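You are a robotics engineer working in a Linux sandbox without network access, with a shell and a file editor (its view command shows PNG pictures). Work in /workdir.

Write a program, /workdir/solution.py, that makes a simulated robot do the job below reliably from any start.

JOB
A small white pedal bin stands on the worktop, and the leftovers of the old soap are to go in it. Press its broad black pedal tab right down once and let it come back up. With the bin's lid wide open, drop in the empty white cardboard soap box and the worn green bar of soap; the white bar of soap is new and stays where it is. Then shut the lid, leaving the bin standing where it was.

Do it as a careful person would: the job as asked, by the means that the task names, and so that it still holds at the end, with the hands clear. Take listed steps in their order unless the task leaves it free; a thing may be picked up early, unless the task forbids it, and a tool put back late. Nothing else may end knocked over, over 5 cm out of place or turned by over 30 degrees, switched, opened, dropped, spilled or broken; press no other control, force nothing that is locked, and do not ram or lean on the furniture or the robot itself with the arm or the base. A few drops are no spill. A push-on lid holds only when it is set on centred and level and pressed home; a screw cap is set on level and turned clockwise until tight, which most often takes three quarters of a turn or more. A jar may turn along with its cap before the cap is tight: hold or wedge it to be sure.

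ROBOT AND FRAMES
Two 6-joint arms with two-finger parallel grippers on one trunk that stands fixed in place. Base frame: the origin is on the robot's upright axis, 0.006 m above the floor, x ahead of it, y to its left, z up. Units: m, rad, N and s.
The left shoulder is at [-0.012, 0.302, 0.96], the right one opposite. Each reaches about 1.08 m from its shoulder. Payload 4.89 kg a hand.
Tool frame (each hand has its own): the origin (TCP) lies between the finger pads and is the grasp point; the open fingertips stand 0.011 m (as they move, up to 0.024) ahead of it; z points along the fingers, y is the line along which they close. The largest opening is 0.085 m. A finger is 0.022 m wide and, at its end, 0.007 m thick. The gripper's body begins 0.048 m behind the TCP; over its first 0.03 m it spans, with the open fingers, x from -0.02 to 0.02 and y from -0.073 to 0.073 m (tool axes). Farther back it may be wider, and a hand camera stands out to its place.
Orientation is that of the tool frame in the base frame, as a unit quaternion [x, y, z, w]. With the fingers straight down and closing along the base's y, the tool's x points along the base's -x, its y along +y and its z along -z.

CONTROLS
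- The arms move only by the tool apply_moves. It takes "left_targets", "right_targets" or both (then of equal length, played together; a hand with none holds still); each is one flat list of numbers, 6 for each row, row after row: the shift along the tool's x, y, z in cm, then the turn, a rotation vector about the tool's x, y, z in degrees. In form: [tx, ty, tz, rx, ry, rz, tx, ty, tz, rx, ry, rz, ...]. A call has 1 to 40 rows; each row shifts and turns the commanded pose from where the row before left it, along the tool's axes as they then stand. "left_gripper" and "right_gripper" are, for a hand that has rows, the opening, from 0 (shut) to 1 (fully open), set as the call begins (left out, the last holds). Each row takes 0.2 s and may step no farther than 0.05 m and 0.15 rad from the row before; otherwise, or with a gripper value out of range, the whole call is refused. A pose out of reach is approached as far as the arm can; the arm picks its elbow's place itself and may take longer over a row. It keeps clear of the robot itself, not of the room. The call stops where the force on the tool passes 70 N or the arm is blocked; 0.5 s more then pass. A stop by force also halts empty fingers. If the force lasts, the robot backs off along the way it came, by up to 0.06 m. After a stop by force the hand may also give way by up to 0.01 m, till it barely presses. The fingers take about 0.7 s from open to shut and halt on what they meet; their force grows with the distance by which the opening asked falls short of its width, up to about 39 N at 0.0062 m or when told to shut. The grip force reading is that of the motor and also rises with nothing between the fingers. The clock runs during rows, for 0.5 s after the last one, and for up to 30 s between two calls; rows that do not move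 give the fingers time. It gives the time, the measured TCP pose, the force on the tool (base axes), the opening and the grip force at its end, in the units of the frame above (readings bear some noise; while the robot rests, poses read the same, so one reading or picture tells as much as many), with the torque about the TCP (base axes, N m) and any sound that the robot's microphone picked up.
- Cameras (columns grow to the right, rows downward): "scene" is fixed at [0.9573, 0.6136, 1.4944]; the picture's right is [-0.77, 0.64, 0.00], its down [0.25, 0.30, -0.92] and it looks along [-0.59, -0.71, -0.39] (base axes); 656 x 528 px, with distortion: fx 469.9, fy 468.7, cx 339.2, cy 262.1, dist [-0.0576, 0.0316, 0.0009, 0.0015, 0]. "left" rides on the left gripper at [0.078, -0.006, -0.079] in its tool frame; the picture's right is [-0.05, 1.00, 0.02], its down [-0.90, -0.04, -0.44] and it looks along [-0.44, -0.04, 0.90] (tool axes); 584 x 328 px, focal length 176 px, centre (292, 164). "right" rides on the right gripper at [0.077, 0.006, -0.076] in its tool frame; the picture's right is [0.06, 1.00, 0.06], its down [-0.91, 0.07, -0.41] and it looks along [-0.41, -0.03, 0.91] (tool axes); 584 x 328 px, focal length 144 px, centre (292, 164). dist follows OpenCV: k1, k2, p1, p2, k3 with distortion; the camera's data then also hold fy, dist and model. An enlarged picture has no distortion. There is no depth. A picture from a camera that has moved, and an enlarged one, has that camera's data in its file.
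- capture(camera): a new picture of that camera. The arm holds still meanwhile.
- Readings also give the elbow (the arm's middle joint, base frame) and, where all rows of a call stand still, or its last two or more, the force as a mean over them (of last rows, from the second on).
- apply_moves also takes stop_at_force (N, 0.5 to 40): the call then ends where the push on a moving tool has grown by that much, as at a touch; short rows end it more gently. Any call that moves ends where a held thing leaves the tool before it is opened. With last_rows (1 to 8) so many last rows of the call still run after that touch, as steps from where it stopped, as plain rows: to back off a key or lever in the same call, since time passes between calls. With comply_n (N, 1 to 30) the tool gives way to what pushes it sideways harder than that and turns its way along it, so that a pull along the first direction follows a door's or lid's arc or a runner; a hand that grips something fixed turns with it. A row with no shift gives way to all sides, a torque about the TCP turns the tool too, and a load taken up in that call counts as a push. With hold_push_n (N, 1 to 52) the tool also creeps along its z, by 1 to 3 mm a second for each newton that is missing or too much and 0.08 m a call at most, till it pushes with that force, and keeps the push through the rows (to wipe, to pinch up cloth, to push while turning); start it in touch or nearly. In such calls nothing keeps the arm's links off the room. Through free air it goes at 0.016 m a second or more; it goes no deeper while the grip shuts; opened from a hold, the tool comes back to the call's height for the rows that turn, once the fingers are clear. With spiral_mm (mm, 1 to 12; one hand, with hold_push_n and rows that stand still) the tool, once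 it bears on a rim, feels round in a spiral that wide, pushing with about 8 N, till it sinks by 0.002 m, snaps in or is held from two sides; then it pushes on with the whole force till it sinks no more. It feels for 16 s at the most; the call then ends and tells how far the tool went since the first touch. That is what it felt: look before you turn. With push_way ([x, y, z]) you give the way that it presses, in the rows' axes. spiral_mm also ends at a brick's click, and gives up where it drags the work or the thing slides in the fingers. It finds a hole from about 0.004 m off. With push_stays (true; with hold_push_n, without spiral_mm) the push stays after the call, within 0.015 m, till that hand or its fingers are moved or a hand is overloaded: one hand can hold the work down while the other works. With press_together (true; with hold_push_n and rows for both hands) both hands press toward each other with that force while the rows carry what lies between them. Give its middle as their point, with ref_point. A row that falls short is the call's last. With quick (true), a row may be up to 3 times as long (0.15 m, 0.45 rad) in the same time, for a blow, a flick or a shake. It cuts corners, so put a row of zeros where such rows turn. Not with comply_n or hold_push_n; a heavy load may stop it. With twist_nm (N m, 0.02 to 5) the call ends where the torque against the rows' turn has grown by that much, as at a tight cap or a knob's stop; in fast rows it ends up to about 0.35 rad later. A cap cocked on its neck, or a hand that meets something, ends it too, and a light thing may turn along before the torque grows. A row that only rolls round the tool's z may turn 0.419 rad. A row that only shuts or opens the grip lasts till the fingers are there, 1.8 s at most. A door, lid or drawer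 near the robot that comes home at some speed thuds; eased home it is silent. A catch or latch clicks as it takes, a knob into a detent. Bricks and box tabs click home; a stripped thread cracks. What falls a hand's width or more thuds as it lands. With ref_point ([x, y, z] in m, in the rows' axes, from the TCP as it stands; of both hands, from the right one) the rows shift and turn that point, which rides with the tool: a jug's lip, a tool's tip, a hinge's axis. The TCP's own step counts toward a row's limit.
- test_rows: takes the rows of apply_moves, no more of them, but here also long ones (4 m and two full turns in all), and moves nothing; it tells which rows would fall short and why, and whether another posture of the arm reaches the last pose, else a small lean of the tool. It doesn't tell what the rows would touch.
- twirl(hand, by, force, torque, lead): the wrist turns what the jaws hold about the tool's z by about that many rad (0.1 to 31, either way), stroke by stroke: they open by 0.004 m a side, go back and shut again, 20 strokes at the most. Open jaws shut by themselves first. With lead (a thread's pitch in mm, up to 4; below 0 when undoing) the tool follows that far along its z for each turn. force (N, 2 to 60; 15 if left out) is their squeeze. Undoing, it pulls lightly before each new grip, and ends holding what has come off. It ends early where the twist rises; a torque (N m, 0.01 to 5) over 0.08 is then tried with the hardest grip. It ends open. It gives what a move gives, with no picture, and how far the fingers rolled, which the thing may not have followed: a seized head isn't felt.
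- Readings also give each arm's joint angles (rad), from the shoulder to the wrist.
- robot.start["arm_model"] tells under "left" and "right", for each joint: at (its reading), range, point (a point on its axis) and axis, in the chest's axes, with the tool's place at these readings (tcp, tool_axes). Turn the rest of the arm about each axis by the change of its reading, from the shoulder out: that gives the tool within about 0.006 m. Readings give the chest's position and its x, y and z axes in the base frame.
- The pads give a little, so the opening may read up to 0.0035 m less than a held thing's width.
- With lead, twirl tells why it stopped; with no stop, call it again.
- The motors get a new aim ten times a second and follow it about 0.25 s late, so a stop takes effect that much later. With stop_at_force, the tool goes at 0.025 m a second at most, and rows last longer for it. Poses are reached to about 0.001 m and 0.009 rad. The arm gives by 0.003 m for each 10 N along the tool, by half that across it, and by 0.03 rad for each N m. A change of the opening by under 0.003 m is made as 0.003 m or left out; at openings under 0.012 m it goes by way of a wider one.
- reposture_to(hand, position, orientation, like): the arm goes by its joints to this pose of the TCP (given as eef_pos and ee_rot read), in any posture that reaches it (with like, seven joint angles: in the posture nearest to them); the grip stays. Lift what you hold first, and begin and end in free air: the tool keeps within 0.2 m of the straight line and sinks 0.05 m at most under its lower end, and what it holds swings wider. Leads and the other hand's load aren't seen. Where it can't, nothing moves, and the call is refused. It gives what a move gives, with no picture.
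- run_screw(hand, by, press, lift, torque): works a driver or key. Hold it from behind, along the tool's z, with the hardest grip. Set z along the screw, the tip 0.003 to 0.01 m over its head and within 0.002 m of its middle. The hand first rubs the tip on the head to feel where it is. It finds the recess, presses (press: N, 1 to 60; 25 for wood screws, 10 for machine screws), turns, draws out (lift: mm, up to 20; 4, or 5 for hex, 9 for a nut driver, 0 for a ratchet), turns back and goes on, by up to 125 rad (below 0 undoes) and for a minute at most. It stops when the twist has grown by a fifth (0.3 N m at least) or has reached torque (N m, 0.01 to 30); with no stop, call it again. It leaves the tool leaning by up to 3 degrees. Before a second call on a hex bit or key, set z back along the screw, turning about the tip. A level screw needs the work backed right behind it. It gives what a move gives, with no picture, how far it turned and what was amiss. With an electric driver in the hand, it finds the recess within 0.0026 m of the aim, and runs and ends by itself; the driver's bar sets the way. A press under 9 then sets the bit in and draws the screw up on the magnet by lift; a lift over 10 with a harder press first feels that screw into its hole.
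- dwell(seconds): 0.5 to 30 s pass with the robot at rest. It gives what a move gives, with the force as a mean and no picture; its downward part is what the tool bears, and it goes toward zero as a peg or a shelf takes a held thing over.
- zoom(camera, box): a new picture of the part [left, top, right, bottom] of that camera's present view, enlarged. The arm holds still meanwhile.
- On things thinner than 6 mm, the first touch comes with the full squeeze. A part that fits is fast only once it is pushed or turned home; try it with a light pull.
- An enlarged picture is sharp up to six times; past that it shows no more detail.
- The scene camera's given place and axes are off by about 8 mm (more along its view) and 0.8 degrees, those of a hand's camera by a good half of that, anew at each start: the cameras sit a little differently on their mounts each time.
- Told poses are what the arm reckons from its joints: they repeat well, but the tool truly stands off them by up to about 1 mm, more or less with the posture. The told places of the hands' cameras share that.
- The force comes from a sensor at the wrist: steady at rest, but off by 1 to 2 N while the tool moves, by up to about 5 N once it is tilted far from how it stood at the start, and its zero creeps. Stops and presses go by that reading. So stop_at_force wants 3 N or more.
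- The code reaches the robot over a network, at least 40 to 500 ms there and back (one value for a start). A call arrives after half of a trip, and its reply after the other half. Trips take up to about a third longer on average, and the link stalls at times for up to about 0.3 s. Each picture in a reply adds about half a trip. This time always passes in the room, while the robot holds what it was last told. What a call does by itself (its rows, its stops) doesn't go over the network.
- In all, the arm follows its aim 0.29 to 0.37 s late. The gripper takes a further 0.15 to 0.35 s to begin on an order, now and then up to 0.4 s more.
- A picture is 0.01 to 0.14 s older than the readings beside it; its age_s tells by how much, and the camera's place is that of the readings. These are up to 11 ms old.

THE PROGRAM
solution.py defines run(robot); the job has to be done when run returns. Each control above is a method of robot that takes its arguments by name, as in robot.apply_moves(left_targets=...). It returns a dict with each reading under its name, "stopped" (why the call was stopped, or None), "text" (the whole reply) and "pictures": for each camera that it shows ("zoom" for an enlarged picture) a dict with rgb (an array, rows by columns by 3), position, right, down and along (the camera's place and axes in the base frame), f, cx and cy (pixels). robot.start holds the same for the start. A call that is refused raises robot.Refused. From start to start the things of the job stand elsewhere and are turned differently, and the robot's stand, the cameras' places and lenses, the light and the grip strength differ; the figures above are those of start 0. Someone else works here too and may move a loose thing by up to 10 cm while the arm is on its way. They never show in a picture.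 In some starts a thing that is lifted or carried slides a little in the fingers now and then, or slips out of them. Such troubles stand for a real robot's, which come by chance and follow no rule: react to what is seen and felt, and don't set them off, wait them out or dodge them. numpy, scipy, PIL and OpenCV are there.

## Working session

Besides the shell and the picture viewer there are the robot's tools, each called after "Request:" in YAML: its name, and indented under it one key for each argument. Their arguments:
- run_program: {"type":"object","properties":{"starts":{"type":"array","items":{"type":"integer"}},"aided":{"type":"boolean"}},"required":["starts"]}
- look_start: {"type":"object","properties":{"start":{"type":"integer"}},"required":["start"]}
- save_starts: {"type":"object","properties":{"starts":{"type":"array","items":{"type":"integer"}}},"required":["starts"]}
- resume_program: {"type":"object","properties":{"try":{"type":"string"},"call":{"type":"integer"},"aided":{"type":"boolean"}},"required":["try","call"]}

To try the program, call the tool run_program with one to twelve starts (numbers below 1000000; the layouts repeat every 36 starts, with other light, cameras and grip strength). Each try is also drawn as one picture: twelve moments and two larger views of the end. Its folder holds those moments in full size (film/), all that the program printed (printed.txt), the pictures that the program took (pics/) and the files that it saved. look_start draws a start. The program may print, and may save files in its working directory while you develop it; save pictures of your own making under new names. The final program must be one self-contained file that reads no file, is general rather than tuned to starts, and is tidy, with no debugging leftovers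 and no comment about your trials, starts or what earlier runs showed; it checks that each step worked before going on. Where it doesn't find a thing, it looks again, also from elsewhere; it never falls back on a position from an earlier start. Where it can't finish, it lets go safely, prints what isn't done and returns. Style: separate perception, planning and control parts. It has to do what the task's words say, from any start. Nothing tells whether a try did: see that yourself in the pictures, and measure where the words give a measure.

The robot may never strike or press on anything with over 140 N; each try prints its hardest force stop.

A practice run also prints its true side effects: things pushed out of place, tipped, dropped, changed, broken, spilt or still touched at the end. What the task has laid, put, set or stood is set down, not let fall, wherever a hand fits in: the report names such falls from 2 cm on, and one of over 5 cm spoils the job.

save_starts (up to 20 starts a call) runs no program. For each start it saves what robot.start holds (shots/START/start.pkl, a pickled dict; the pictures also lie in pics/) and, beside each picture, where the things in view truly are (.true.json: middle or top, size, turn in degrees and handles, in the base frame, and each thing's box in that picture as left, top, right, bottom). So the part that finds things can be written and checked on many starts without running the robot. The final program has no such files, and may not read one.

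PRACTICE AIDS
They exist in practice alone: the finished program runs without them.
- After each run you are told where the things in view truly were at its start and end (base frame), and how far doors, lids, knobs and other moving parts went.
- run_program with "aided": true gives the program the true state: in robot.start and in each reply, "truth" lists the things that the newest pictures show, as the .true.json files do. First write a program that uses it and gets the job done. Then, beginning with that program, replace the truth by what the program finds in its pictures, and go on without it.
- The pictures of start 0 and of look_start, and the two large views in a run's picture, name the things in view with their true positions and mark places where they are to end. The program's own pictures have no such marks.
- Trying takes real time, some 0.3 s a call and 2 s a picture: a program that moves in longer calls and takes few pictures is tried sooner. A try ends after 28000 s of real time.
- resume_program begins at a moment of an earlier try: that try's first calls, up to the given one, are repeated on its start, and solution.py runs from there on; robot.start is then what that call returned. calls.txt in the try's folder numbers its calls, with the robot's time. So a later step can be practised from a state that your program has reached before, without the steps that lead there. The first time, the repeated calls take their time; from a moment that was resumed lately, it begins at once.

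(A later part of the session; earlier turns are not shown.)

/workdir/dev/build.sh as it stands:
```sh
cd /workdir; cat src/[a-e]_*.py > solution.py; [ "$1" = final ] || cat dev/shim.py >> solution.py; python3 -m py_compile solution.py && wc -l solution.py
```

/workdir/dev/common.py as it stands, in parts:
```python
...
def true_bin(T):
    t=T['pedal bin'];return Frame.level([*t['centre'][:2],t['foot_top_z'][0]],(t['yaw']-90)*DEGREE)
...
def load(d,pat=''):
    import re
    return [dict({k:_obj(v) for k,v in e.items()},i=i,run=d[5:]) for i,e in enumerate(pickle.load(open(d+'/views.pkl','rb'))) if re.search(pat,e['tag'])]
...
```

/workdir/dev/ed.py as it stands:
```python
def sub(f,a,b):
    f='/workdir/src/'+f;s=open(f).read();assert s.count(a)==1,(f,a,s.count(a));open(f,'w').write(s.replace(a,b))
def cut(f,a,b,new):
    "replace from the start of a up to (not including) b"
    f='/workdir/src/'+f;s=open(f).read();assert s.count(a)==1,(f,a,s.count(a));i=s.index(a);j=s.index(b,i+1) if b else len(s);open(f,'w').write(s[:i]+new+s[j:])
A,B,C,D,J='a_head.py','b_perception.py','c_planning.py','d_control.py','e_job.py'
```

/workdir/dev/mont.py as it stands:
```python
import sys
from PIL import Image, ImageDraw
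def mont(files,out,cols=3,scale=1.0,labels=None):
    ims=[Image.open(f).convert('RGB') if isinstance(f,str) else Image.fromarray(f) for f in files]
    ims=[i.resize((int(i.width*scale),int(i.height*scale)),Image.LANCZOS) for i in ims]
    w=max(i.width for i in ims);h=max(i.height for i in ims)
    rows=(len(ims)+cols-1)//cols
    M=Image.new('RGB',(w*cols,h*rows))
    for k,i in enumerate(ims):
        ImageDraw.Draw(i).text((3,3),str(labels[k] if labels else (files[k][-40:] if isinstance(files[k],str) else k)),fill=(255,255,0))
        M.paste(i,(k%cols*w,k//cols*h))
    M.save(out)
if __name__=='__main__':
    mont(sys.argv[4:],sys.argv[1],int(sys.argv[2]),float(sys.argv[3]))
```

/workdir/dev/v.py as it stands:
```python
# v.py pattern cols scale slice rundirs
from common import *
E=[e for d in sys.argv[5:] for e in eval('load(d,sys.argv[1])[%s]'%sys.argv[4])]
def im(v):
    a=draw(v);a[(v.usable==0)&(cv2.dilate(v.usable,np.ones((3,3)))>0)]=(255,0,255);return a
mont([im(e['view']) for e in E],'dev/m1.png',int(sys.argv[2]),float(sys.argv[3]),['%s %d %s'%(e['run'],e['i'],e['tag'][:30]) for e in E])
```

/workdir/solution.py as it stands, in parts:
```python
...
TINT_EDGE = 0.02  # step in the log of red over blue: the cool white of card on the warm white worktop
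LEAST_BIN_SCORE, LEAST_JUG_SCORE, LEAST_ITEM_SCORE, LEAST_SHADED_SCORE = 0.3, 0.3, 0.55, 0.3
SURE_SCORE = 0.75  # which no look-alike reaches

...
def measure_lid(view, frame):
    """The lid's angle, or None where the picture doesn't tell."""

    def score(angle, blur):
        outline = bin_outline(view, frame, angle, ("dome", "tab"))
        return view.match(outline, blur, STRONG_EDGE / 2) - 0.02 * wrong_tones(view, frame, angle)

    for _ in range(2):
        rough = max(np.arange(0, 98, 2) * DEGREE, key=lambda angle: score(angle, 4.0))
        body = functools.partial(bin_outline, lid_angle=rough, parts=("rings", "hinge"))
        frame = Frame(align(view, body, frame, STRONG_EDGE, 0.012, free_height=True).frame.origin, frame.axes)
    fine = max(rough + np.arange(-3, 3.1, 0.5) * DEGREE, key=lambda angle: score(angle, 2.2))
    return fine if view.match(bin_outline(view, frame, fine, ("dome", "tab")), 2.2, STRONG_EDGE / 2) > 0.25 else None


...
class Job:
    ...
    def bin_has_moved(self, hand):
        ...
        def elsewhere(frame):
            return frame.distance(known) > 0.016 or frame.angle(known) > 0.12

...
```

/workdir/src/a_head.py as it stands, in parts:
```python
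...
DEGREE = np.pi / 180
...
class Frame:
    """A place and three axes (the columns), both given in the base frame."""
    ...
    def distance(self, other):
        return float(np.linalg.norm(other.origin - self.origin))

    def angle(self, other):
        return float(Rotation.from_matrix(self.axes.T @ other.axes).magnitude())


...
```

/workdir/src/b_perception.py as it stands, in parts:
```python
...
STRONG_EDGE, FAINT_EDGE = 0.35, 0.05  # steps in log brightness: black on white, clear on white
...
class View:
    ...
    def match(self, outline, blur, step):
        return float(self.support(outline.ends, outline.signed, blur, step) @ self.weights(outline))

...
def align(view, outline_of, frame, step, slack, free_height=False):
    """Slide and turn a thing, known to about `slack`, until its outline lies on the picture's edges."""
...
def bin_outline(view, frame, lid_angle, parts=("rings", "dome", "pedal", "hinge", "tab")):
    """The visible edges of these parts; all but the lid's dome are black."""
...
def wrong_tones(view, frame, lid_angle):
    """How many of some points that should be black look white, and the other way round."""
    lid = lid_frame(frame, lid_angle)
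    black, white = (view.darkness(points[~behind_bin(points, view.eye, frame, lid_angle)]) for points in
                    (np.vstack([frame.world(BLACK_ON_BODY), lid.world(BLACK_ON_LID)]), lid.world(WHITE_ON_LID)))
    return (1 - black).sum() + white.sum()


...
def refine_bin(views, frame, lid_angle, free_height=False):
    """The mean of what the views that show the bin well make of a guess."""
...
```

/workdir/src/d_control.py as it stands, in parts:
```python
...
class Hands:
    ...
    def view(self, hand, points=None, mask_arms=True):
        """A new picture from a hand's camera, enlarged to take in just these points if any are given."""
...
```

Request:
run_program:
  starts: [20,21,22,23,24,25,26,27,28,29,30,31]

```text
start 20: the program ran to its end; ended at 253 s after 102 calls; force stops 0; side effects: none; picture: runs/027_start20/film.png
truly, at the start (base frame, m): pedal middle [0.41, 0.088, 0.88], turned to -0.0 degrees (shut 0.0, open 6.0); pedal bin lid middle [0.523, 0.053, 1.084], turned to -0.0 degrees (shut 0.0, open 94.0); empty soap box middle [0.495, 0.228, 0.864], turned 45.0 degrees; pedal bin middle [0.524, 0.053, 0.953], turned -107.0 degrees; bar of soap middle [0.39, -0.157, 0.852], turned 60.0 degrees
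truly, at the end (base frame, m): pedal middle [0.41, 0.088, 0.88], turned to -0.0 degrees (shut 0.0, open 6.0); pedal bin lid middle [0.523, 0.053, 1.084], turned to -0.0 degrees (shut 0.0, open 94.0); empty soap box middle [0.52, 0.051, 0.888], turned 48.0 degrees; pedal bin middle [0.524, 0.053, 0.953], turned -107.0 degrees; bar of soap middle [0.491, 0.018, 0.909], turned 97.0 degrees
truly, parts that move: pedal turns from 0 (shut) to 6 (open) degrees: -0 at the start, -0 to 6.5 on the way, -0 at the end; pedal bin lid turns from 0 (shut) to 94 (open) degrees: -0 at the start, -0 to 94 on the way, -0 at the end; left wash counter cupboard door turns from 0 (shut) to 94 (open) degrees: 0 at the start, 0 to 0 on the way, 0 at the end; top left wash counter drawer slides from 0 (shut) to 605 (open) mm: 0 at the start, 0 to 0 on the way, 0 at the end; right wash counter cupboard door turns from 0 (shut) to 94 (open) degrees: 0 at the start, 0 to 0 on the way, 0 at the end; right wall cabinet door turns from 0 (shut) to 108 (open) degrees: 0 at the start, 0 to 0 on the way, 0 at the end
Trying again, as the bin has been moved.
Trying again, as the bin has been moved.
The soap box and the green soap are in the bin, and its lid is shut.

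start 21: the program ran to its end; ended at 233 s after 87 calls; force stops 0; side effects: none; picture: runs/027_start21/film.png
truly, at the start (base frame, m): pedal middle [0.538, 0.075, 0.884], turned to -0.0 degrees (shut 0.0, open 6.0); pedal bin lid middle [0.598, -0.027, 1.088], turned to -0.0 degrees (shut 0.0, open 94.0); empty soap box middle [0.521, 0.29, 0.868], turned 25.0 degrees; pedal bin middle [0.599, -0.028, 0.957], turned -150.0 degrees; bar of soap middle [0.444, -0.259, 0.856], turned 148.0 degrees
truly, at the end (base frame, m): pedal middle [0.538, 0.075, 0.884], turned to -0.0 degrees (shut 0.0, open 6.0); pedal bin lid middle [0.598, -0.027, 1.088], turned to -0.0 degrees (shut 0.0, open 94.0); empty soap box middle [0.603, -0.04, 0.892], turned 9.0 degrees; pedal bin middle [0.599, -0.028, 0.957], turned -150.0 degrees; bar of soap middle [0.581, -0.051, 0.914], turned 133.0 degrees
truly, parts that move: pedal turns from 0 (shut) to 6 (open) degrees: -0 at the start, -0 to 6.5 on the way, -0 at the end; pedal bin lid turns from 0 (shut) to 94 (open) degrees: -0 at the start, -0 to 94 on the way, -0 at the end; left wash counter cupboard door turns from 0 (shut) to 94 (open) degrees: 0 at the start, 0 to 0 on the way, 0 at the end; top left wash counter drawer slides from 0 (shut) to 605 (open) mm: 0 at the start, 0 to 0 on the way, 0 at the end; second left wash counter drawer slides from 0 (shut) to 605 (open) mm: 0 at the start, 0 to 0 on the way, 0 at the end; right wash counter cupboard door turns from 0 (shut) to 94 (open) degrees: 0 at the start, 0 to 0 on the way, 0 at the end; top right wash counter drawer slides from 0 (shut) to 605 (open) mm: 0 at the start, 0 to 0 on the way, 0 at the end; soap pump slides from 0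 (shut) to 13 (open) mm: -0 at the start, -0 to -0 on the way, -0 at the end
The soap box and the green soap are in the bin, and its lid is shut.

start 22: the program ran to its end; ended at 231 s after 86 calls; force stops 0; side effects: none; picture: runs/027_start22/film.png
truly, at the start (base frame, m): pedal middle [0.667, 0.031, 0.872], turned to -0.0 degrees (shut 0.0, open 6.0); pedal bin lid middle [0.557, -0.014, 1.076], turned to -0.0 degrees (shut 0.0, open 94.0); empty soap box middle [0.442, 0.291, 0.856], turned -71.0 degrees; pedal bin middle [0.556, -0.014, 0.945], turned 112.0 degrees; bar of soap middle [0.624, -0.236, 0.844], turned -66.0 degrees
truly, at the end (base frame, m): pedal middle [0.667, 0.031, 0.872], turned to -0.0 degrees (shut 0.0, open 6.0); pedal bin lid middle [0.557, -0.014, 1.076], turned to -0.0 degrees (shut 0.0, open 94.0); empty soap box middle [0.565, -0.019, 0.88], turned -71.0 degrees; pedal bin middle [0.556, -0.014, 0.945], turned 112.0 degrees; bar of soap middle [0.558, -0.007, 0.901], turned -39.0 degrees
truly, parts that move: pedal turns from 0 (shut) to 6 (open) degrees: -0 at the start, -0 to 6.5 on the way, -0 at the end; pedal bin lid turns from 0 (shut) to 94 (open) degrees: -0 at the start, -0 to 91.9 on the way, -0 at the end; top left wash counter drawer slides from 0 (shut) to 605 (open) mm: 0 at the start, 0 to 0 on the way, 0 at the end; left wash counter cupboard door turns from 0 (shut) to 94 (open) degrees: 0 at the start, 0 to 0 on the way, 0 at the end; second left wash counter drawer slides from 0 (shut) to 605 (open) mm: 0 at the start, 0 to 0 on the way, 0 at the end; top right wash counter drawer slides from 0 (shut) to 605 (open) mm: 0 at the start, 0 to 0 on the way, 0 at the end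; right wash counter cupboard door turns from 0 (shut) to 94 (open) degrees: 0 at the start, 0 to 0 on the way, 0 at the end; second right wash counter drawer slides from 0 (shut) to 605 (open) mm: -0 at the start, -0 to -0 on the way, -0 at the end
The soap box and the green soap are in the bin, and its lid is shut.

start 23: the program ran to its end; ended at 225 s after 90 calls; force stops 0; side effects: none; picture: runs/027_start23/film.png
truly, at the start (base frame, m): pedal middle [0.485, 0.034, 0.883], turned to -0.0 degrees (shut 0.0, open 6.0); pedal bin lid middle [0.604, 0.026, 1.087], turned to -0.0 degrees (shut 0.0, open 94.0); empty soap box middle [0.521, 0.353, 0.867], turned 70.0 degrees; pedal bin middle [0.605, 0.025, 0.956], turned -94.0 degrees; bar of soap middle [0.583, -0.156, 0.855], turned 95.0 degrees
truly, at the end (base frame, m): pedal middle [0.485, 0.034, 0.883], turned to -0.0 degrees (shut 0.0, open 6.0); pedal bin lid middle [0.604, 0.026, 1.087], turned to -0.0 degrees (shut 0.0, open 94.0); empty soap box middle [0.593, 0.025, 0.891], turned 84.0 degrees; pedal bin middle [0.605, 0.025, 0.956], turned -94.0 degrees; bar of soap middle [0.582, 0.001, 0.912], turned 113.0 degrees
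truly, parts that move: pedal turns from 0 (shut) to 6 (open) degrees: -0 at the start, -0 to 6.5 on the way, -0 at the end; pedal bin lid turns from 0 (shut) to 94 (open) degrees: -0 at the start, -0 to 94 on the way, -0 at the end; left wash counter cupboard door turns from 0 (shut) to 94 (open) degrees: 0 at the start, 0 to 0 on the way, 0 at the end; top left wash counter drawer slides from 0 (shut) to 605 (open) mm: 0 at the start, 0 to 0 on the way, 0 at the end; second left wash counter drawer slides from 0 (shut) to 605 (open) mm: 0 at the start, 0 to 0 on the way, 0 at the end; right wash counter cupboard door turns from 0 (shut) to 94 (open) degrees: 0 at the start, 0 to 0 on the way, 0 at the end; top right wash counter drawer slides from 0 (shut) to 605 (open) mm: 0 at the start, 0 to 0 on the way, 0 at the end; right wall cabinet door turns from 0 (shut) to 108 (open) degrees: 0 at the start, 0 to 0 on the way, 0 at the end
The soap box and the green soap are in the bin, and its lid is shut.

start 24: the program ran to its end; ended at 252 s after 88 calls; force stops 0; side effects: none; picture: runs/027_start24/film.png
truly, at the start (base frame, m): pedal middle [0.59, 0.029, 0.882], turned to -0.0 degrees (shut 0.0, open 6.0); pedal bin lid middle [0.518, -0.065, 1.086], turned to -0.0 degrees (shut 0.0, open 94.0); empty soap box middle [0.385, 0.285, 0.867], turned -86.0 degrees; pedal bin middle [0.517, -0.066, 0.956], turned 143.0 degrees; bar of soap middle [0.533, -0.303, 0.854], turned 45.0 degrees
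truly, at the end (base frame, m): pedal middle [0.59, 0.029, 0.882], turned to -0.0 degrees (shut 0.0, open 6.0); pedal bin lid middle [0.518, -0.065, 1.086], turned to -0.0 degrees (shut 0.0, open 94.0); empty soap box middle [0.506, -0.066, 0.891], turned -103.0 degrees; pedal bin middle [0.517, -0.066, 0.956], turned 143.0 degrees; bar of soap middle [0.495, -0.047, 0.912], turned -12.0 degrees
truly, parts that move: pedal turns from 0 (shut) to 6 (open) degrees: -0 at the start, -0 to 6.5 on the way, -0 at the end; pedal bin lid turns from 0 (shut) to 94 (open) degrees: -0 at the start, -0 to 94 on the way, -0 at the end; top left wash counter drawer slides from 0 (shut) to 605 (open) mm: 0 at the start, 0 to 0 on the way, 0 at the end; left wash counter cupboard door turns from 0 (shut) to 94 (open) degrees: 0 at the start, 0 to 0 on the way, 0 at the end; top right wash counter drawer slides from 0 (shut) to 605 (open) mm: 0 at the start, 0 to 0 on the way, 0 at the end; right wash counter cupboard door turns from 0 (shut) to 94 (open) degrees: 0 at the start, 0 to 0 on the way, 0 at the end; second right wash counter drawer slides from 0 (shut) to 605 (open) mm: -0 at the start, -0 to -0 on the way, -0 at the end
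The soap box and the green soap are in the bin, and its lid is shut.

start 25: the program ran to its end; ended at 254 s after 88 calls; force stops 0; side effects: none; picture: runs/027_start25/film.png
truly, at the start (base frame, m): pedal middle [0.633, -0.122, 0.884], turned to -0.0 degrees (shut 0.0, open 6.0); pedal bin lid middle [0.686, -0.016, 1.088], turned to -0.0 degrees (shut 0.0, open 94.0); empty soap box middle [0.446, 0.01, 0.868], turned -125.0 degrees; pedal bin middle [0.686, -0.015, 0.957], turned -26.0 degrees; bar of soap middle [0.448, -0.164, 0.856], turned -40.0 degrees
truly, at the end (base frame, m): pedal middle [0.633, -0.122, 0.884], turned to -0.0 degrees (shut 0.0, open 6.0); pedal bin lid middle [0.686, -0.016, 1.088], turned to -0.0 degrees (shut 0.0, open 94.0); empty soap box middle [0.704, -0.007, 0.892], turned -163.0 degrees; pedal bin middle [0.686, -0.014, 0.957], turned -26.0 degrees; bar of soap middle [0.734, 0.016, 0.914], turned -54.0 degrees
truly, parts that move: pedal turns from 0 (shut) to 6 (open) degrees: -0 at the start, -0 to 6.5 on the way, -0 at the end; pedal bin lid turns from 0 (shut) to 94 (open) degrees: -0 at the start, -0 to 94 on the way, -0 at the end; left wash counter cupboard door turns from 0 (shut) to 94 (open) degrees: 0 at the start, 0 to 0 on the way, 0 at the end; right wash counter cupboard door turns from 0 (shut) to 94 (open) degrees: 0 at the start, 0 to 0 on the way, 0 at the end; left wall cabinet door turns from 0 (shut) to 108 (open) degrees: 0 at the start, 0 to 0 on the way, 0 at the end
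The soap box and the green soap are in the bin, and its lid is shut.

start 26: the program ran to its end; ended at 220 s after 89 calls; force stops 0; side effects: none; picture: runs/027_start26/film.png
truly, at the start (base frame, m): pedal middle [0.49, -0.1, 0.873], turned to -0.0 degrees (shut 0.0, open 6.0); pedal bin lid middle [0.498, 0.019, 1.077], turned to -0.0 degrees (shut 0.0, open 94.0); empty soap box middle [0.521, 0.377, 0.857], turned -120.0 degrees; pedal bin middle [0.498, 0.02, 0.946], turned -4.0 degrees; bar of soap middle [0.406, -0.395, 0.845], turned 148.0 degrees
truly, at the end (base frame, m): pedal middle [0.49, -0.1, 0.873], turned to -0.0 degrees (shut 0.0, open 6.0); pedal bin lid middle [0.498, 0.019, 1.077], turned to -0.0 degrees (shut 0.0, open 94.0); empty soap box middle [0.503, 0.013, 0.881], turned -146.0 degrees; pedal bin middle [0.498, 0.02, 0.946], turned -4.0 degrees; bar of soap middle [0.541, 0.041, 0.903], turned 162.0 degrees
truly, parts that move: pedal turns from 0 (shut) to 6 (open) degrees: -0 at the start, -0 to 6.5 on the way, -0 at the end; pedal bin lid turns from 0 (shut) to 94 (open) degrees: -0 at the start, -0 to 94 on the way, -0 at the end; right wash counter cupboard door turns from 0 (shut) to 94 (open) degrees: 0 at the start, 0 to 0 on the way, 0 at the end; top left wash counter drawer slides from 0 (shut) to 605 (open) mm: 0 at the start, 0 to 0 on the way, 0 at the end; second left wash counter drawer slides from 0 (shut) to 605 (open) mm: 0 at the start, 0 to 0 on the way, 0 at the end; third left wash counter drawer slides from 0 (shut) to 605 (open) mm: 0 at the start, 0 to 0 on the way, 0 at the end; conditioner bottle flip lid turns from 0 (shut) to 150 (open) degrees: -0 at the start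, -0 to -0 on the way, -0 at the end; spray bottle trigger turns from 0 (shut) to 20 (open) degrees: -0 at the start, -0 to -0 on the way, -0 at the end
The soap box and the green soap are in the bin, and its lid is shut.

start 27: the program ran to its end; ended at 254 s after 88 calls; force stops 0; side effects: none; picture: runs/027_start27/film.png
truly, at the start (base frame, m): pedal middle [0.497, 0.115, 0.87], turned to -0.0 degrees (shut 0.0, open 6.0); pedal bin lid middle [0.497, -0.004, 1.074], turned to -0.0 degrees (shut 0.0, open 94.0); empty soap box middle [0.396, 0.406, 0.855], turned 127.0 degrees; pedal bin middle [0.497, -0.005, 0.944], turned 180.0 degrees; bar of soap middle [0.474, -0.279, 0.842], turned -44.0 degrees
truly, at the end (base frame, m): pedal middle [0.497, 0.115, 0.87], turned to -0.0 degrees (shut 0.0, open 6.0); pedal bin lid middle [0.497, -0.004, 1.074], turned to -0.0 degrees (shut 0.0, open 94.0); empty soap box middle [0.501, 0.003, 0.879], turned 127.0 degrees; pedal bin middle [0.497, -0.005, 0.944], turned 180.0 degrees; bar of soap middle [0.45, -0.033, 0.866], turned -59.0 degrees
truly, parts that move: pedal turns from 0 (shut) to 6 (open) degrees: -0 at the start, -0 to 6.5 on the way, -0 at the end; pedal bin lid turns from 0 (shut) to 94 (open) degrees: -0 at the start, -0 to 94 on the way, -0 at the end; left wash counter cupboard door turns from 0 (shut) to 94 (open) degrees: 0 at the start, 0 to 0 on the way, 0 at the end; top left wash counter drawer slides from 0 (shut) to 605 (open) mm: 0 at the start, 0 to 0 on the way, 0 at the end; second left wash counter drawer slides from 0 (shut) to 605 (open) mm: 0 at the start, 0 to 0 on the way, 0 at the end; top right wash counter drawer slides from 0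 (shut) to 605 (open) mm: 0 at the start, 0 to 0 on the way, 0 at the end; right wash counter cupboard door turns from 0 (shut) to 94 (open) degrees: 0 at the start, 0 to 0 on the way, 0 at the end
The soap box and the green soap are in the bin, and its lid is shut.

start 28: the program ran to its end; ended at 236 s after 90 calls; force stops 0; side effects: none; picture: runs/027_start28/film.png
truly, at the start (base frame, m): pedal middle [0.702, -0.049, 0.884], turned to -0.0 degrees (shut 0.0, open 6.0); pedal bin lid middle [0.65, 0.057, 1.088], turned to -0.0 degrees (shut 0.0, open 94.0); empty soap box middle [0.4, 0.066, 0.869], turned -93.0 degrees; pedal bin middle [0.65, 0.059, 0.958], turned 26.0 degrees; bar of soap middle [0.558, -0.298, 0.856], turned 82.0 degrees
truly, at the end (base frame, m): pedal middle [0.702, -0.049, 0.884], turned to -0.0 degrees (shut 0.0, open 6.0); pedal bin lid middle [0.65, 0.057, 1.088], turned to -0.0 degrees (shut 0.0, open 94.0); empty soap box middle [0.675, 0.043, 0.893], turned -120.0 degrees; pedal bin middle [0.65, 0.059, 0.958], turned 26.0 degrees; bar of soap middle [0.607, 0.074, 0.88], turned 29.0 degrees
truly, parts that move: pedal turns from 0 (shut) to 6 (open) degrees: -0 at the start, -0 to 6.5 on the way, -0 at the end; pedal bin lid turns from 0 (shut) to 94 (open) degrees: -0 at the start, -0 to 92.2 on the way, -0 at the end; soap pump slides from 0 (shut) to 13 (open) mm: -0 at the start, -0 to -0 on the way, -0 at the end; left wash counter cupboard door turns from 0 (shut) to 94 (open) degrees: 0 at the start, 0 to 0 on the way, 0 at the end; left wall cabinet door turns from 0 (shut) to 108 (open) degrees: 0 at the start, 0 to 0 on the way, 0 at the end; top right wash counter drawer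 slides from 0 (shut) to 605 (open) mm: 0 at the start, 0 to 0 on the way, 0 at the end; second right wash counter drawer slides from 0 (shut) to 605 (open) mm: -0 at the start, -0 to -0 on the way, -0 at the end; right wash counter cupboard door turns from 0 (shut) to 94 (open) degrees: 0 at the start, 0 to 0 on the way, 0 at the end
The soap box and the green soap are in the bin, and its lid is shut.

start 29: the program ran to its end; ended at 253 s after 91 calls; force stops 0; side effects: none; picture: runs/027_start29/film.png
truly, at the start (base frame, m): pedal middle [0.515, -0.018, 0.882], turned to -0.0 degrees (shut 0.0, open 6.0); pedal bin lid middle [0.634, -0.022, 1.086], turned to -0.0 degrees (shut 0.0, open 94.0); empty soap box middle [0.545, 0.35, 0.866], turned -43.0 degrees; pedal bin middle [0.635, -0.022, 0.955], turned -92.0 degrees; bar of soap middle [0.404, -0.528, 0.854], turned -172.0 degrees
truly, at the end (base frame, m): pedal middle [0.515, -0.018, 0.882], turned to -0.0 degrees (shut 0.0, open 6.0); pedal bin lid middle [0.634, -0.022, 1.086], turned to -0.0 degrees (shut 0.0, open 94.0); empty soap box middle [0.652, -0.026, 0.89], turned -34.0 degrees; pedal bin middle [0.635, -0.022, 0.955], turned -92.0 degrees; bar of soap middle [0.654, -0.035, 0.912], turned -164.0 degrees; soap pump middle [0.996, -0.459, 1.151], slid to -0.0 (shut 0.0, open 0.013); measuring jug middle [0.622, -0.449, 0.905], turned -106.0 degrees
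truly, parts that move: pedal turns from 0 (shut) to 6 (open) degrees: -0 at the start, -0 to 6.5 on the way, -0 at the end; pedal bin lid turns from 0 (shut) to 94 (open) degrees: -0 at the start, -0 to 94 on the way, -0 at the end; right wall cabinet door turns from 0 (shut) to 108 (open) degrees: 0 at the start, 0 to 0 on the way, 0 at the end; left wash counter cupboard door turns from 0 (shut) to 94 (open) degrees: 0 at the start, 0 to 0 on the way, 0 at the end; top left wash counter drawer slides from 0 (shut) to 605 (open) mm: 0 at the start, 0 to 0 on the way, 0 at the end; conditioner bottle flip lid turns from 0 (shut) to 150 (open) degrees: -0 at the start, -0 to -0 on the way, -0 at the end; second left wash counter drawer slides from 0 (shut) to 605 (open) mm: 0 at the start, 0 to 0 on the way, 0 at the end; top right wash counter drawer slides from 0 (shut) to 605 (open) mm: 0 at the start, 0 to 0 on the way, 0 at the end
The soap box and the green soap are in the bin, and its lid is shut.

start 30: the program ran to its end; ended at 333 s after 107 calls; force stops 0; side effects: none; picture: runs/027_start30/film.png
truly, at the start (base frame, m): pedal middle [0.762, -0.034, 0.884], turned to -0.0 degrees (shut 0.0, open 6.0); pedal bin lid middle [0.692, 0.062, 1.088], turned to -0.0 degrees (shut 0.0, open 94.0); empty soap box middle [0.478, 0.191, 0.869], turned 15.0 degrees; pedal bin middle [0.692, 0.063, 0.958], turned 36.0 degrees; bar of soap middle [0.539, -0.374, 0.856], turned 116.0 degrees
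truly, at the end (base frame, m): pedal middle [0.757, -0.037, 0.884], turned to -0.0 degrees (shut 0.0, open 6.0); pedal bin lid middle [0.69, 0.061, 1.088], turned to -0.0 degrees (shut 0.0, open 94.0); empty soap box middle [0.714, 0.044, 0.893], turned 52.0 degrees; pedal bin middle [0.689, 0.062, 0.958], turned 34.0 degrees; bar of soap middle [0.645, 0.071, 0.88], turned 94.0 degrees
truly, parts that move: pedal turns from 0 (shut) to 6 (open) degrees: -0 at the start, -0 to 6.5 on the way, -0 at the end; pedal bin lid turns from 0 (shut) to 94 (open) degrees: -0 at the start, -0 to 94 on the way, -0 at the end; left wash counter cupboard door turns from 0 (shut) to 94 (open) degrees: 0 at the start, 0 to 0 on the way, 0 at the end; top left wash counter drawer slides from 0 (shut) to 605 (open) mm: 0 at the start, 0 to 0 on the way, 0 at the end; top right wash counter drawer slides from 0 (shut) to 605 (open) mm: 0 at the start, 0 to 0 on the way, 0 at the end; second right wash counter drawer slides from 0 (shut) to 605 (open) mm: -0 at the start, -0 to -0 on the way, -0 at the end; right wash counter cupboard door turns from 0 (shut) to 94 (open) degrees: 0 at the start, 0 to 0 on the way, 0 at the end
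Trying again, as the lid doesn't stay open.
The soap box and the green soap are in the bin, and its lid is shut.

start 31: the program ran to its end; ended at 257 s after 102 calls; force stops 0; side effects: none; picture: runs/027_start31/film.png
truly, at the start (base frame, m): pedal middle [0.502, 0.083, 0.884], turned to -0.0 degrees (shut 0.0, open 6.0); pedal bin lid middle [0.495, -0.035, 1.088], turned to -0.0 degrees (shut 0.0, open 94.0); empty soap box middle [0.487, 0.338, 0.868], turned -23.0 degrees; pedal bin middle [0.495, -0.037, 0.957], turned 176.0 degrees; bar of soap middle [0.468, -0.553, 0.856], turned 48.0 degrees
truly, at the end (base frame, m): pedal middle [0.502, 0.083, 0.884], turned to -0.0 degrees (shut 0.0, open 6.0); pedal bin lid middle [0.495, -0.035, 1.088], turned to -0.0 degrees (shut 0.0, open 94.0); empty soap box middle [0.501, -0.038, 0.892], turned -37.0 degrees; pedal bin middle [0.495, -0.037, 0.957], turned 176.0 degrees; bar of soap middle [0.5, -0.049, 0.914], turned 32.0 degrees
truly, parts that move: pedal turns from 0 (shut) to 6 (open) degrees: -0 at the start, -0 to 6.5 on the way, -0 at the end; pedal bin lid turns from 0 (shut) to 94 (open) degrees: -0 at the start, -0 to 94 on the way, -0 at the end; top left wash counter drawer slides from 0 (shut) to 605 (open) mm: 0 at the start, 0 to 0 on the way, 0 at the end; left wash counter cupboard door turns from 0 (shut) to 94 (open) degrees: 0 at the start, 0 to 0 on the way, 0 at the end; second left wash counter drawer slides from 0 (shut) to 605 (open) mm: 0 at the start, 0 to 0 on the way, 0 at the end; top right wash counter drawer slides from 0 (shut) to 605 (open) mm: 0 at the start, 0 to 0 on the way, 0 at the end; second right wash counter drawer slides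 from 0 (shut) to 605 (open) mm: -0 at the start, -0 to -0 on the way, -0 at the end; third right wash counter drawer slides from 0 (shut) to 605 (open) mm: 0 at the start, 0 to 0 on the way, 0 at the end
Trying again, as the fingers didn't close on the soap box.
The soap box and the green soap are in the bin, and its lid is shut.
```

```bash
cd /workdir; cp solution.py dev/final_027.py; cp -r src dev/src_027; bash dev/build.sh; ls runs/027_start31/pics | grep png | tr '\n' ' '
```

```text
1781 solution.py
000_left.png 000_right.png 000_scene.png 002_zoom.png 004_zoom.png 005_zoom.png 006_zoom.png 008_zoom.png 009_zoom.png 010_zoom.png 011_zoom.png 019_zoom.png 023_zoom.png 033_zoom.png 051_zoom.png 059_zoom.png 061_zoom.png 069_zoom.png 071_zoom.png 074_zoom.png 079_zoom.png 083_zoom.png 089_zoom.png 094_zoom.png 097_zoom.png 102_zoom.png 106_zoom.png 114_zoom.png 121_zoom.png 128_zoom.png 
```

Request:
run_program:
  starts: [20,30]
  aided: true

```text
start 20: the program ran to its end; ended at 242 s after 93 calls; force stops 0; side effects: none; picture: runs/028_start20/film.png
truly, at the start (base frame, m): pedal middle [0.41, 0.088, 0.88], turned to -0.0 degrees (shut 0.0, open 6.0); pedal bin lid middle [0.523, 0.053, 1.084], turned to -0.0 degrees (shut 0.0, open 94.0); empty soap box middle [0.495, 0.228, 0.864], turned 45.0 degrees; pedal bin middle [0.524, 0.053, 0.953], turned -107.0 degrees; bar of soap middle [0.39, -0.157, 0.852], turned 60.0 degrees
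truly, at the end (base frame, m): pedal middle [0.41, 0.088, 0.88], turned to -0.0 degrees (shut 0.0, open 6.0); pedal bin lid middle [0.523, 0.053, 1.084], turned to -0.0 degrees (shut 0.0, open 94.0); empty soap box middle [0.529, 0.05, 0.888], turned 44.0 degrees; pedal bin middle [0.524, 0.053, 0.953], turned -107.0 degrees; bar of soap middle [0.525, 0.03, 0.909], turned 110.0 degrees
truly, parts that move: pedal turns from 0 (shut) to 6 (open) degrees: -0 at the start, -0 to 6.5 on the way, -0 at the end; pedal bin lid turns from 0 (shut) to 94 (open) degrees: -0 at the start, -0 to 94 on the way, -0 at the end; left wash counter cupboard door turns from 0 (shut) to 94 (open) degrees: 0 at the start, 0 to 0 on the way, 0 at the end; top left wash counter drawer slides from 0 (shut) to 605 (open) mm: 0 at the start, 0 to 0 on the way, 0 at the end; right wash counter cupboard door turns from 0 (shut) to 94 (open) degrees: 0 at the start, 0 to 0 on the way, 0 at the end; right wall cabinet door turns from 0 (shut) to 108 (open) degrees: 0 at the start, 0 to 0 on the way, 0 at the end
The soap box and the green soap are in the bin, and its lid is shut.
cpu 30 pics 26

start 30: the program ran to its end; ended at 326 s after 106 calls; force stops 0; side effects: none; picture: runs/028_start30/film.png
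truly, at the start (base frame, m): pedal middle [0.762, -0.034, 0.884], turned to -0.0 degrees (shut 0.0, open 6.0); pedal bin lid middle [0.692, 0.062, 1.088], turned to -0.0 degrees (shut 0.0, open 94.0); empty soap box middle [0.478, 0.191, 0.869], turned 15.0 degrees; pedal bin middle [0.692, 0.063, 0.958], turned 36.0 degrees; bar of soap middle [0.539, -0.374, 0.856], turned 116.0 degrees
truly, at the end (base frame, m): pedal middle [0.756, -0.038, 0.884], turned to -0.0 degrees (shut 0.0, open 6.0); pedal bin lid middle [0.689, 0.061, 1.088], turned to -0.0 degrees (shut 0.0, open 94.0); empty soap box middle [0.691, 0.07, 0.893], turned 4.0 degrees; pedal bin middle [0.689, 0.062, 0.958], turned 34.0 degrees; bar of soap middle [0.673, 0.094, 0.914], turned 90.0 degrees
truly, parts that move: pedal turns from 0 (shut) to 6 (open) degrees: -0 at the start, -0 to 6.5 on the way, -0 at the end; pedal bin lid turns from 0 (shut) to 94 (open) degrees: -0 at the start, -0 to 94 on the way, -0 at the end; left wash counter cupboard door turns from 0 (shut) to 94 (open) degrees: 0 at the start, 0 to 0 on the way, 0 at the end; top left wash counter drawer slides from 0 (shut) to 605 (open) mm: 0 at the start, 0 to 0 on the way, 0 at the end; top right wash counter drawer slides from 0 (shut) to 605 (open) mm: 0 at the start, 0 to 0 on the way, 0 at the end; second right wash counter drawer slides from 0 (shut) to 605 (open) mm: -0 at the start, -0 to -0 on the way, -0 at the end; right wash counter cupboard door turns from 0 (shut) to 94 (open) degrees: 0 at the start, 0 to 0 on the way, 0 at the end
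Trying again, as the lid doesn't stay open.
The soap box and the green soap are in the bin, and its lid is shut.
cpu 71 pics 27
```

```bash
cd /workdir; grep -E "LID|swing_back" runs/028_start30/trace.txt | cut -c1-140; cat > dev/t24.py <<'E'
# bin re-check errors and lid errors over dev runs
from common import *
for d in sys.argv[1:]:
    o=[]
    for e in load(d,'^fit<'):
        s=e['scene'];f=refine_bin([e['view']],s.bin,s.lid_angle);t=true_bin(e['truth'])
        o.append('%d:%.2f/%2.0f/%.0f(t%.0f)'%(e['i'],f.score,f.frame.distance(s.bin)*1e3,f.frame.angle(s.bin)/DEGREE,f.frame.distance(t)*1e3))
    print(d[5:],'known err %.0f'%(s.bin.distance(t)*1e3),' '.join(o))
E
export OMP_NUM_THREADS=1; python3 dev/t24.py runs/028_* runs/026_* runs/021_*; python3 dev/v.py lid_angle 3 0.7 0:6 runs/028_start30
```

```text
   LID 69.0 true 68.2 pedal 6.5 binerr [ 1.9 -0.6 -0.1]
110.0 r travel<go_to<swing_back 15 [0.4983, -0.4215, 1.1943] F [3.7, -0.8, 0.9] w 0.0 26.3  
113.4 r travel<go_to<swing_back 12 [0.2831, -0.049, 1.1995] F [6.6, 0.1, 0.2] w 0.0 26.6  
118.3 l move<feel<swing_back 20 [0.6073, 0.115, 1.2798] F [1.5, -0.9, 1.7] w 0.0 25.3  
123.0 l move<swing_back<open_by_pedal 10 [0.6327, 0.0761, 1.2719] F [1.3, 0.1, 1.9] w 0.0 25.6  
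   LID 75.5 true 91.9 pedal -0.0 binerr [ 1.9 -0.6  0.4]
134.0 l move<feel<swing_back 12 [0.6031, 0.1201, 1.2799] F [1.5, -0.5, 1.7] w 0.0 25.6  
138.8 l move<swing_back<open_by_pedal 11 [0.6336, 0.0762, 1.2722] F [1.3, -0.4, 1.8] w 0.0 26.0  
   LID 76.0 true 94.0 pedal -0.0 binerr [ 1.9 -0.6  0.4]
150.2 l move<feel<swing_back 14 [0.5987, 0.1243, 1.2778] F [3.5, -3.2, 2.1] w 0.0 23.1  
155.2 l move<swing_back<open_by_pedal 12 [0.6339, 0.0779, 1.2732] F [0.5, 0.3, 1.7] w 0.0 25.7  
   LID 5.0 true 94.0 pedal -0.0 binerr [4.9 0.4 0.4]
164.7 l move<swing_back<open_by_pedal 5 [0.6419, -0.0122, 1.2653] F [1.4, 0.2, 2.5] w 0.0 25.8  
   LID 95.0 true 94.0 pedal -0.0 binerr [4.9 0.4 0.4]
   LID 91.5 true 94.0 pedal -0.0 binerr [4.9 0.4 0.4]
   LID 96.0 true 94.0 pedal -0.0 binerr [4.9 0.4 0.4]
   LID -1.0 true -0.0 pedal -0.0 binerr [4.9 0.4 0.4]
028_start20 known err 5 8:0.66/ 6/0(t3) 9:0.67/ 6/0(t3) 15:0.49/12/12(t7) 17:0.47/12/12(t8) 22:0.63/ 7/0(t3) 24:0.72/ 7/0(t3)
028_start30 known err 5 8:0.61/ 2/2(t2) 9:0.60/ 2/1(t3) 18:0.64/ 4/3(t3) 23:0.47/ 9/1(t4) 25:0.58/ 7/2(t3)
026_start74 known err 1 8:0.65/ 4/0(t4) 9:0.65/ 5/0(t4) 15:0.73/ 4/0(t4) 19:0.64/ 5/2(t4) 24:0.62/ 6/2(t5) 26:0.74/ 4/0(t3)
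026_start75 known err 2 8:0.67/ 5/0(t6) 9:0.68/ 5/0(t6) 15:0.65/ 5/1(t5) 20:0.53/ 6/3(t7) 22:0.63/ 1/2(t3)
026_start78 known err 4 8:0.61/ 1/1(t4) 9:0.64/ 0/1(t4) 15:0.68/ 3/0(t2) 20:0.61/ 3/0(t6) 22:0.63/ 3/1(t5)
026_start79 known err 5 8:0.57/ 2/1(t4) 9:0.55/ 2/2(t5) 15:0.60/ 2/1(t5) 20:0.67/ 2/0(t6) 22:0.62/ 2/0(t6)
026_start80 known err 3 8:0.62/ 7/0(t4) 9:0.61/ 7/1(t4) 15:0.77/ 6/0(t7) 20:0.51/ 7/1(t4) 22:0.64/ 7/1(t8)
026_start82 known err 2 8:0.62/ 3/1(t4) 9:0.65/ 3/1(t3) 15:0.50/ 3/1(t5) 20:0.51/ 3/2(t3) 22:0.61/ 3/2(t3)
026_start85 known err 4 8:0.60/ 7/0(t8) 9:0.61/ 7/0(t8) 18:0.60/ 6/0(t8) 23:0.54/ 8/2(t8) 25:0.61/ 5/0(t6)
026_start86 known err 5 8:0.63/ 8/2(t5) 9:0.65/ 8/2(t5) 15:0.49/ 9/1(t6) 20:0.48/ 3/1(t5) 22:0.47/ 3/0(t5)
021_start76 known err 5 8:0.73/ 3/1(t5) 9:0.74/ 3/1(t5) 26:0.63/ 7/0(t9) 31:0.59/ 5/0(t2) 33:0.70/ 8/0(t6)
021_start77 known err 4 8:0.75/ 5/0(t6) 9:0.74/ 5/0(t6) 15:0.66/ 8/0(t7) 20:0.69/ 5/1(t2) 22:0.69/ 6/0(t2)
021_start79 known err 5 8:0.59/ 1/0(t4) 9:0.59/ 1/0(t4) 15:0.59/ 2/2(t6) 20:0.60/ 2/0(t6) 22:0.62/ 2/0(t6)
021_start80 known err 3 8:0.56/ 7/1(t4) 9:0.58/ 7/1(t5) 12:0.55/ 7/0(t5) 17:0.73/ 6/0(t7) 22:0.50/ 7/1(t4) 24:0.64/ 7/1(t8)
```

View /workdir/dev/m1.png

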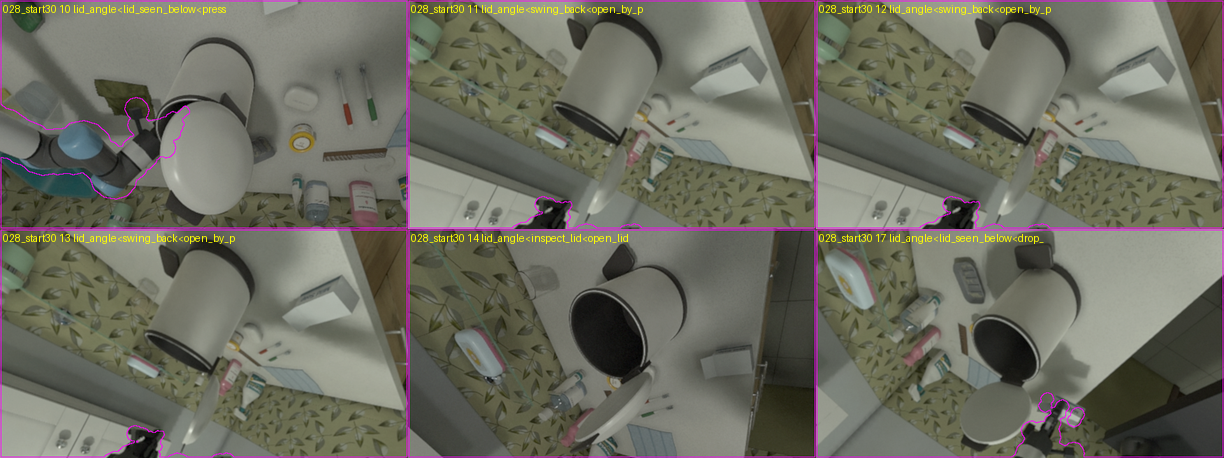

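```bash
cd /workdir; cat > dev/t25.py <<'E'
from common import *
def ml(view, frame):
    def score(angle, blur):
        outline = bin_outline(view, frame, angle, ("dome", "tab"))
        return view.match(outline, blur, STRONG_EDGE / 2) - 0.02 * wrong_tones(view, frame, angle)
    for _ in range(2):
        rough = max(np.arange(0, 98, 2) * DEGREE, key=lambda angle: score(angle, 4.0))
        body = functools.partial(bin_outline, lid_angle=rough, parts=("rings", "hinge"))
        frame = Frame(align(view, body, frame, STRONG_EDGE, 0.012, free_height=True).frame.origin, frame.axes)
    fine = max(rough + np.arange(-3, 3.1, 0.5) * DEGREE, key=lambda angle: score(angle, 2.2))
    A=np.arange(-3,100,1.)*DEGREE;S=np.array([score(a,2.2) for a in A])
    return fine/DEGREE, view.match(bin_outline(view, frame, fine, ("dome", "tab")), 2.2, STRONG_EDGE / 2),score(fine,2.2),score(fine,2.2)-S[np.abs(A-fine)>.2].max(),A[S.argmax()]/DEGREE
for d in sys.argv[1:]:
    for e in load(d,'^lid_angle'):
        if 'pedal bin lid' in e['truth']:print(d[5:],e['i'],e['tag'].split('<')[1],e['truth']['pedal bin lid']['now'],*['%.2f'%x for x in ml(e['view'],e['scene'].bin)])
E
export OMP_NUM_THREADS=1; python3 dev/t25.py runs/028_* runs/026_* runs/021_* > /tmp/a.txt & python3 dev/t25.py runs/013_* runs/014_* runs/020_* > /tmp/b.txt; wait; cat /tmp/a.txt /tmp/b.txt | wc -l; cat /tmp/a.txt /tmp/b.txt | sort -k7 -g | head -12; echo; cat /tmp/a.txt /tmp/b.txt | awk '($4-$5)^2>9'
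```

```text
74
028_start30 13 swing_back 94.0 5.00 0.51 0.19 -0.01 -1.00
028_start30 12 swing_back 94.0 76.00 0.36 0.26 -0.12 1.00
028_start30 11 swing_back 91.9 75.50 0.39 0.28 -0.08 0.00
028_start30 22 lid_seen_below 94.0 96.00 0.51 0.42 0.26 96.00
026_start86 11 swing_back 91.1 88.50 0.52 0.45 0.30 89.00
026_start75 19 lid_seen_below 92.1 88.50 0.55 0.52 0.53 88.00
026_start79 14 lid_seen_below 94.0 93.50 0.62 0.55 0.18 92.00
021_start79 14 lid_seen_below 94.0 92.00 0.63 0.56 0.23 92.00
021_start79 19 lid_seen_below 94.0 93.00 0.59 0.59 0.23 93.00
028_start30 26 inspect_lid -0.0 -1.00 0.75 0.60 0.32 -1.00
026_start75 11 swing_back 92.1 92.50 0.64 0.61 0.42 93.00
026_start85 11 swing_back 92.4 93.50 0.72 0.62 0.43 93.00

028_start20 11 swing_back 94.0 98.00 0.71 0.71 0.36 98.00
028_start30 11 swing_back 91.9 75.50 0.39 0.28 -0.08 0.00
028_start30 12 swing_back 94.0 76.00 0.36 0.26 -0.12 1.00
028_start30 13 swing_back 94.0 5.00 0.51 0.19 -0.01 -1.00
026_start75 19 lid_seen_below 92.1 88.50 0.55 0.52 0.53 88.00
026_start79 19 lid_seen_below 94.0 98.00 0.71 0.71 0.13 98.00
026_start80 14 lid_seen_below 92.3 95.50 0.75 0.74 0.14 92.00
026_start80 19 lid_seen_below 92.3 89.00 0.72 0.72 0.21 89.00
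021_start80 16 lid_seen_below 91.1 94.50 0.74 0.71 0.14 91.00
021_start80 21 lid_seen_below 91.1 87.50 0.74 0.74 0.25 88.00Traceback (most recent call last):
  File "/workdir/dev/t25.py", line 14, in <module>
    for e in load(d,'^lid_angle'):
             ~~~~^^^^^^^^^^^^^^^^
  File "/workdir/dev/common.py", line 31, in load
    return [dict({k:_obj(v) for k,v in e.items()},i=i,run=d[5:]) for i,e in enumerate(pickle.load(open(d+'/views.pkl','rb'))) if re.search(pat,e['tag'])]
                                                                                                  ~~~~^^^^^^^^^^^^^^^^^^^^^
FileNotFoundError: [Errno 2] No such file or directory: 'runs/013_start11/views.pkl'
```

```bash
cd /workdir; python3 - <<'E'
import sys;sys.path.insert(0,'dev')
from mont import mont
from PIL import Image;import numpy as np
N=['059','061','069','071']
mont([np.array(Image.open('runs/027_start31/pics/%s_zoom.png'%n).convert('RGB')) for n in N],'dev/m2.png',4,0.55,N)
E
```

```text
(no output)
```

View /workdir/dev/m2.png

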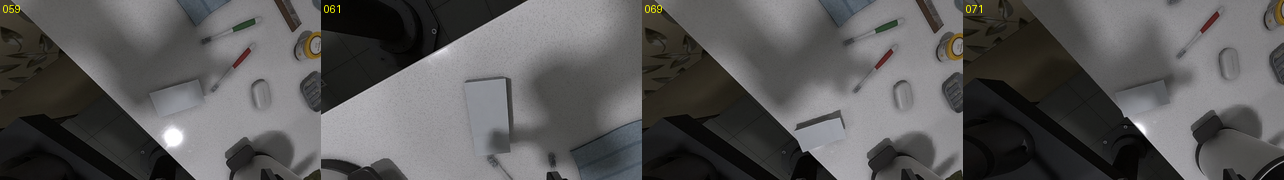

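```bash
cd /workdir/dev; python3 - <<'E'
from ed import *
sub(B,'''    return fine if view.match(bin_outline(view, frame, fine, ("dome", "tab")), 2.2, STRONG_EDGE / 2) > 0.25 else None''','''    return fine if score(fine, 2.2) >= LEAST_LID_SCORE else None''')
sub(B,"LEAST_BIN_SCORE, LEAST_JUG_SCORE, LEAST_ITEM_SCORE, LEAST_SHADED_SCORE = 0.3, 0.3, 0.55, 0.3\n","LEAST_BIN_SCORE, LEAST_LID_SCORE, LEAST_JUG_SCORE = 0.3, 0.35, 0.3\nLEAST_ITEM_SCORE, LEAST_SHADED_SCORE = 0.55, 0.3\n")
sub(J,"frame.angle(known) > 0.12","frame.angle(known) > 0.3")
E
cd ..; bash dev/build.sh final; md5sum solution.py; python3 -c "print([s%36 for s in (66,56,1017,2018,3024,40013,500017,777790)])"
```

```text
1716 solution.py
562952a5c74603b1e5943a66de350d88  solution.py
[30, 20, 9, 2, 0, 17, 13, 10]
```

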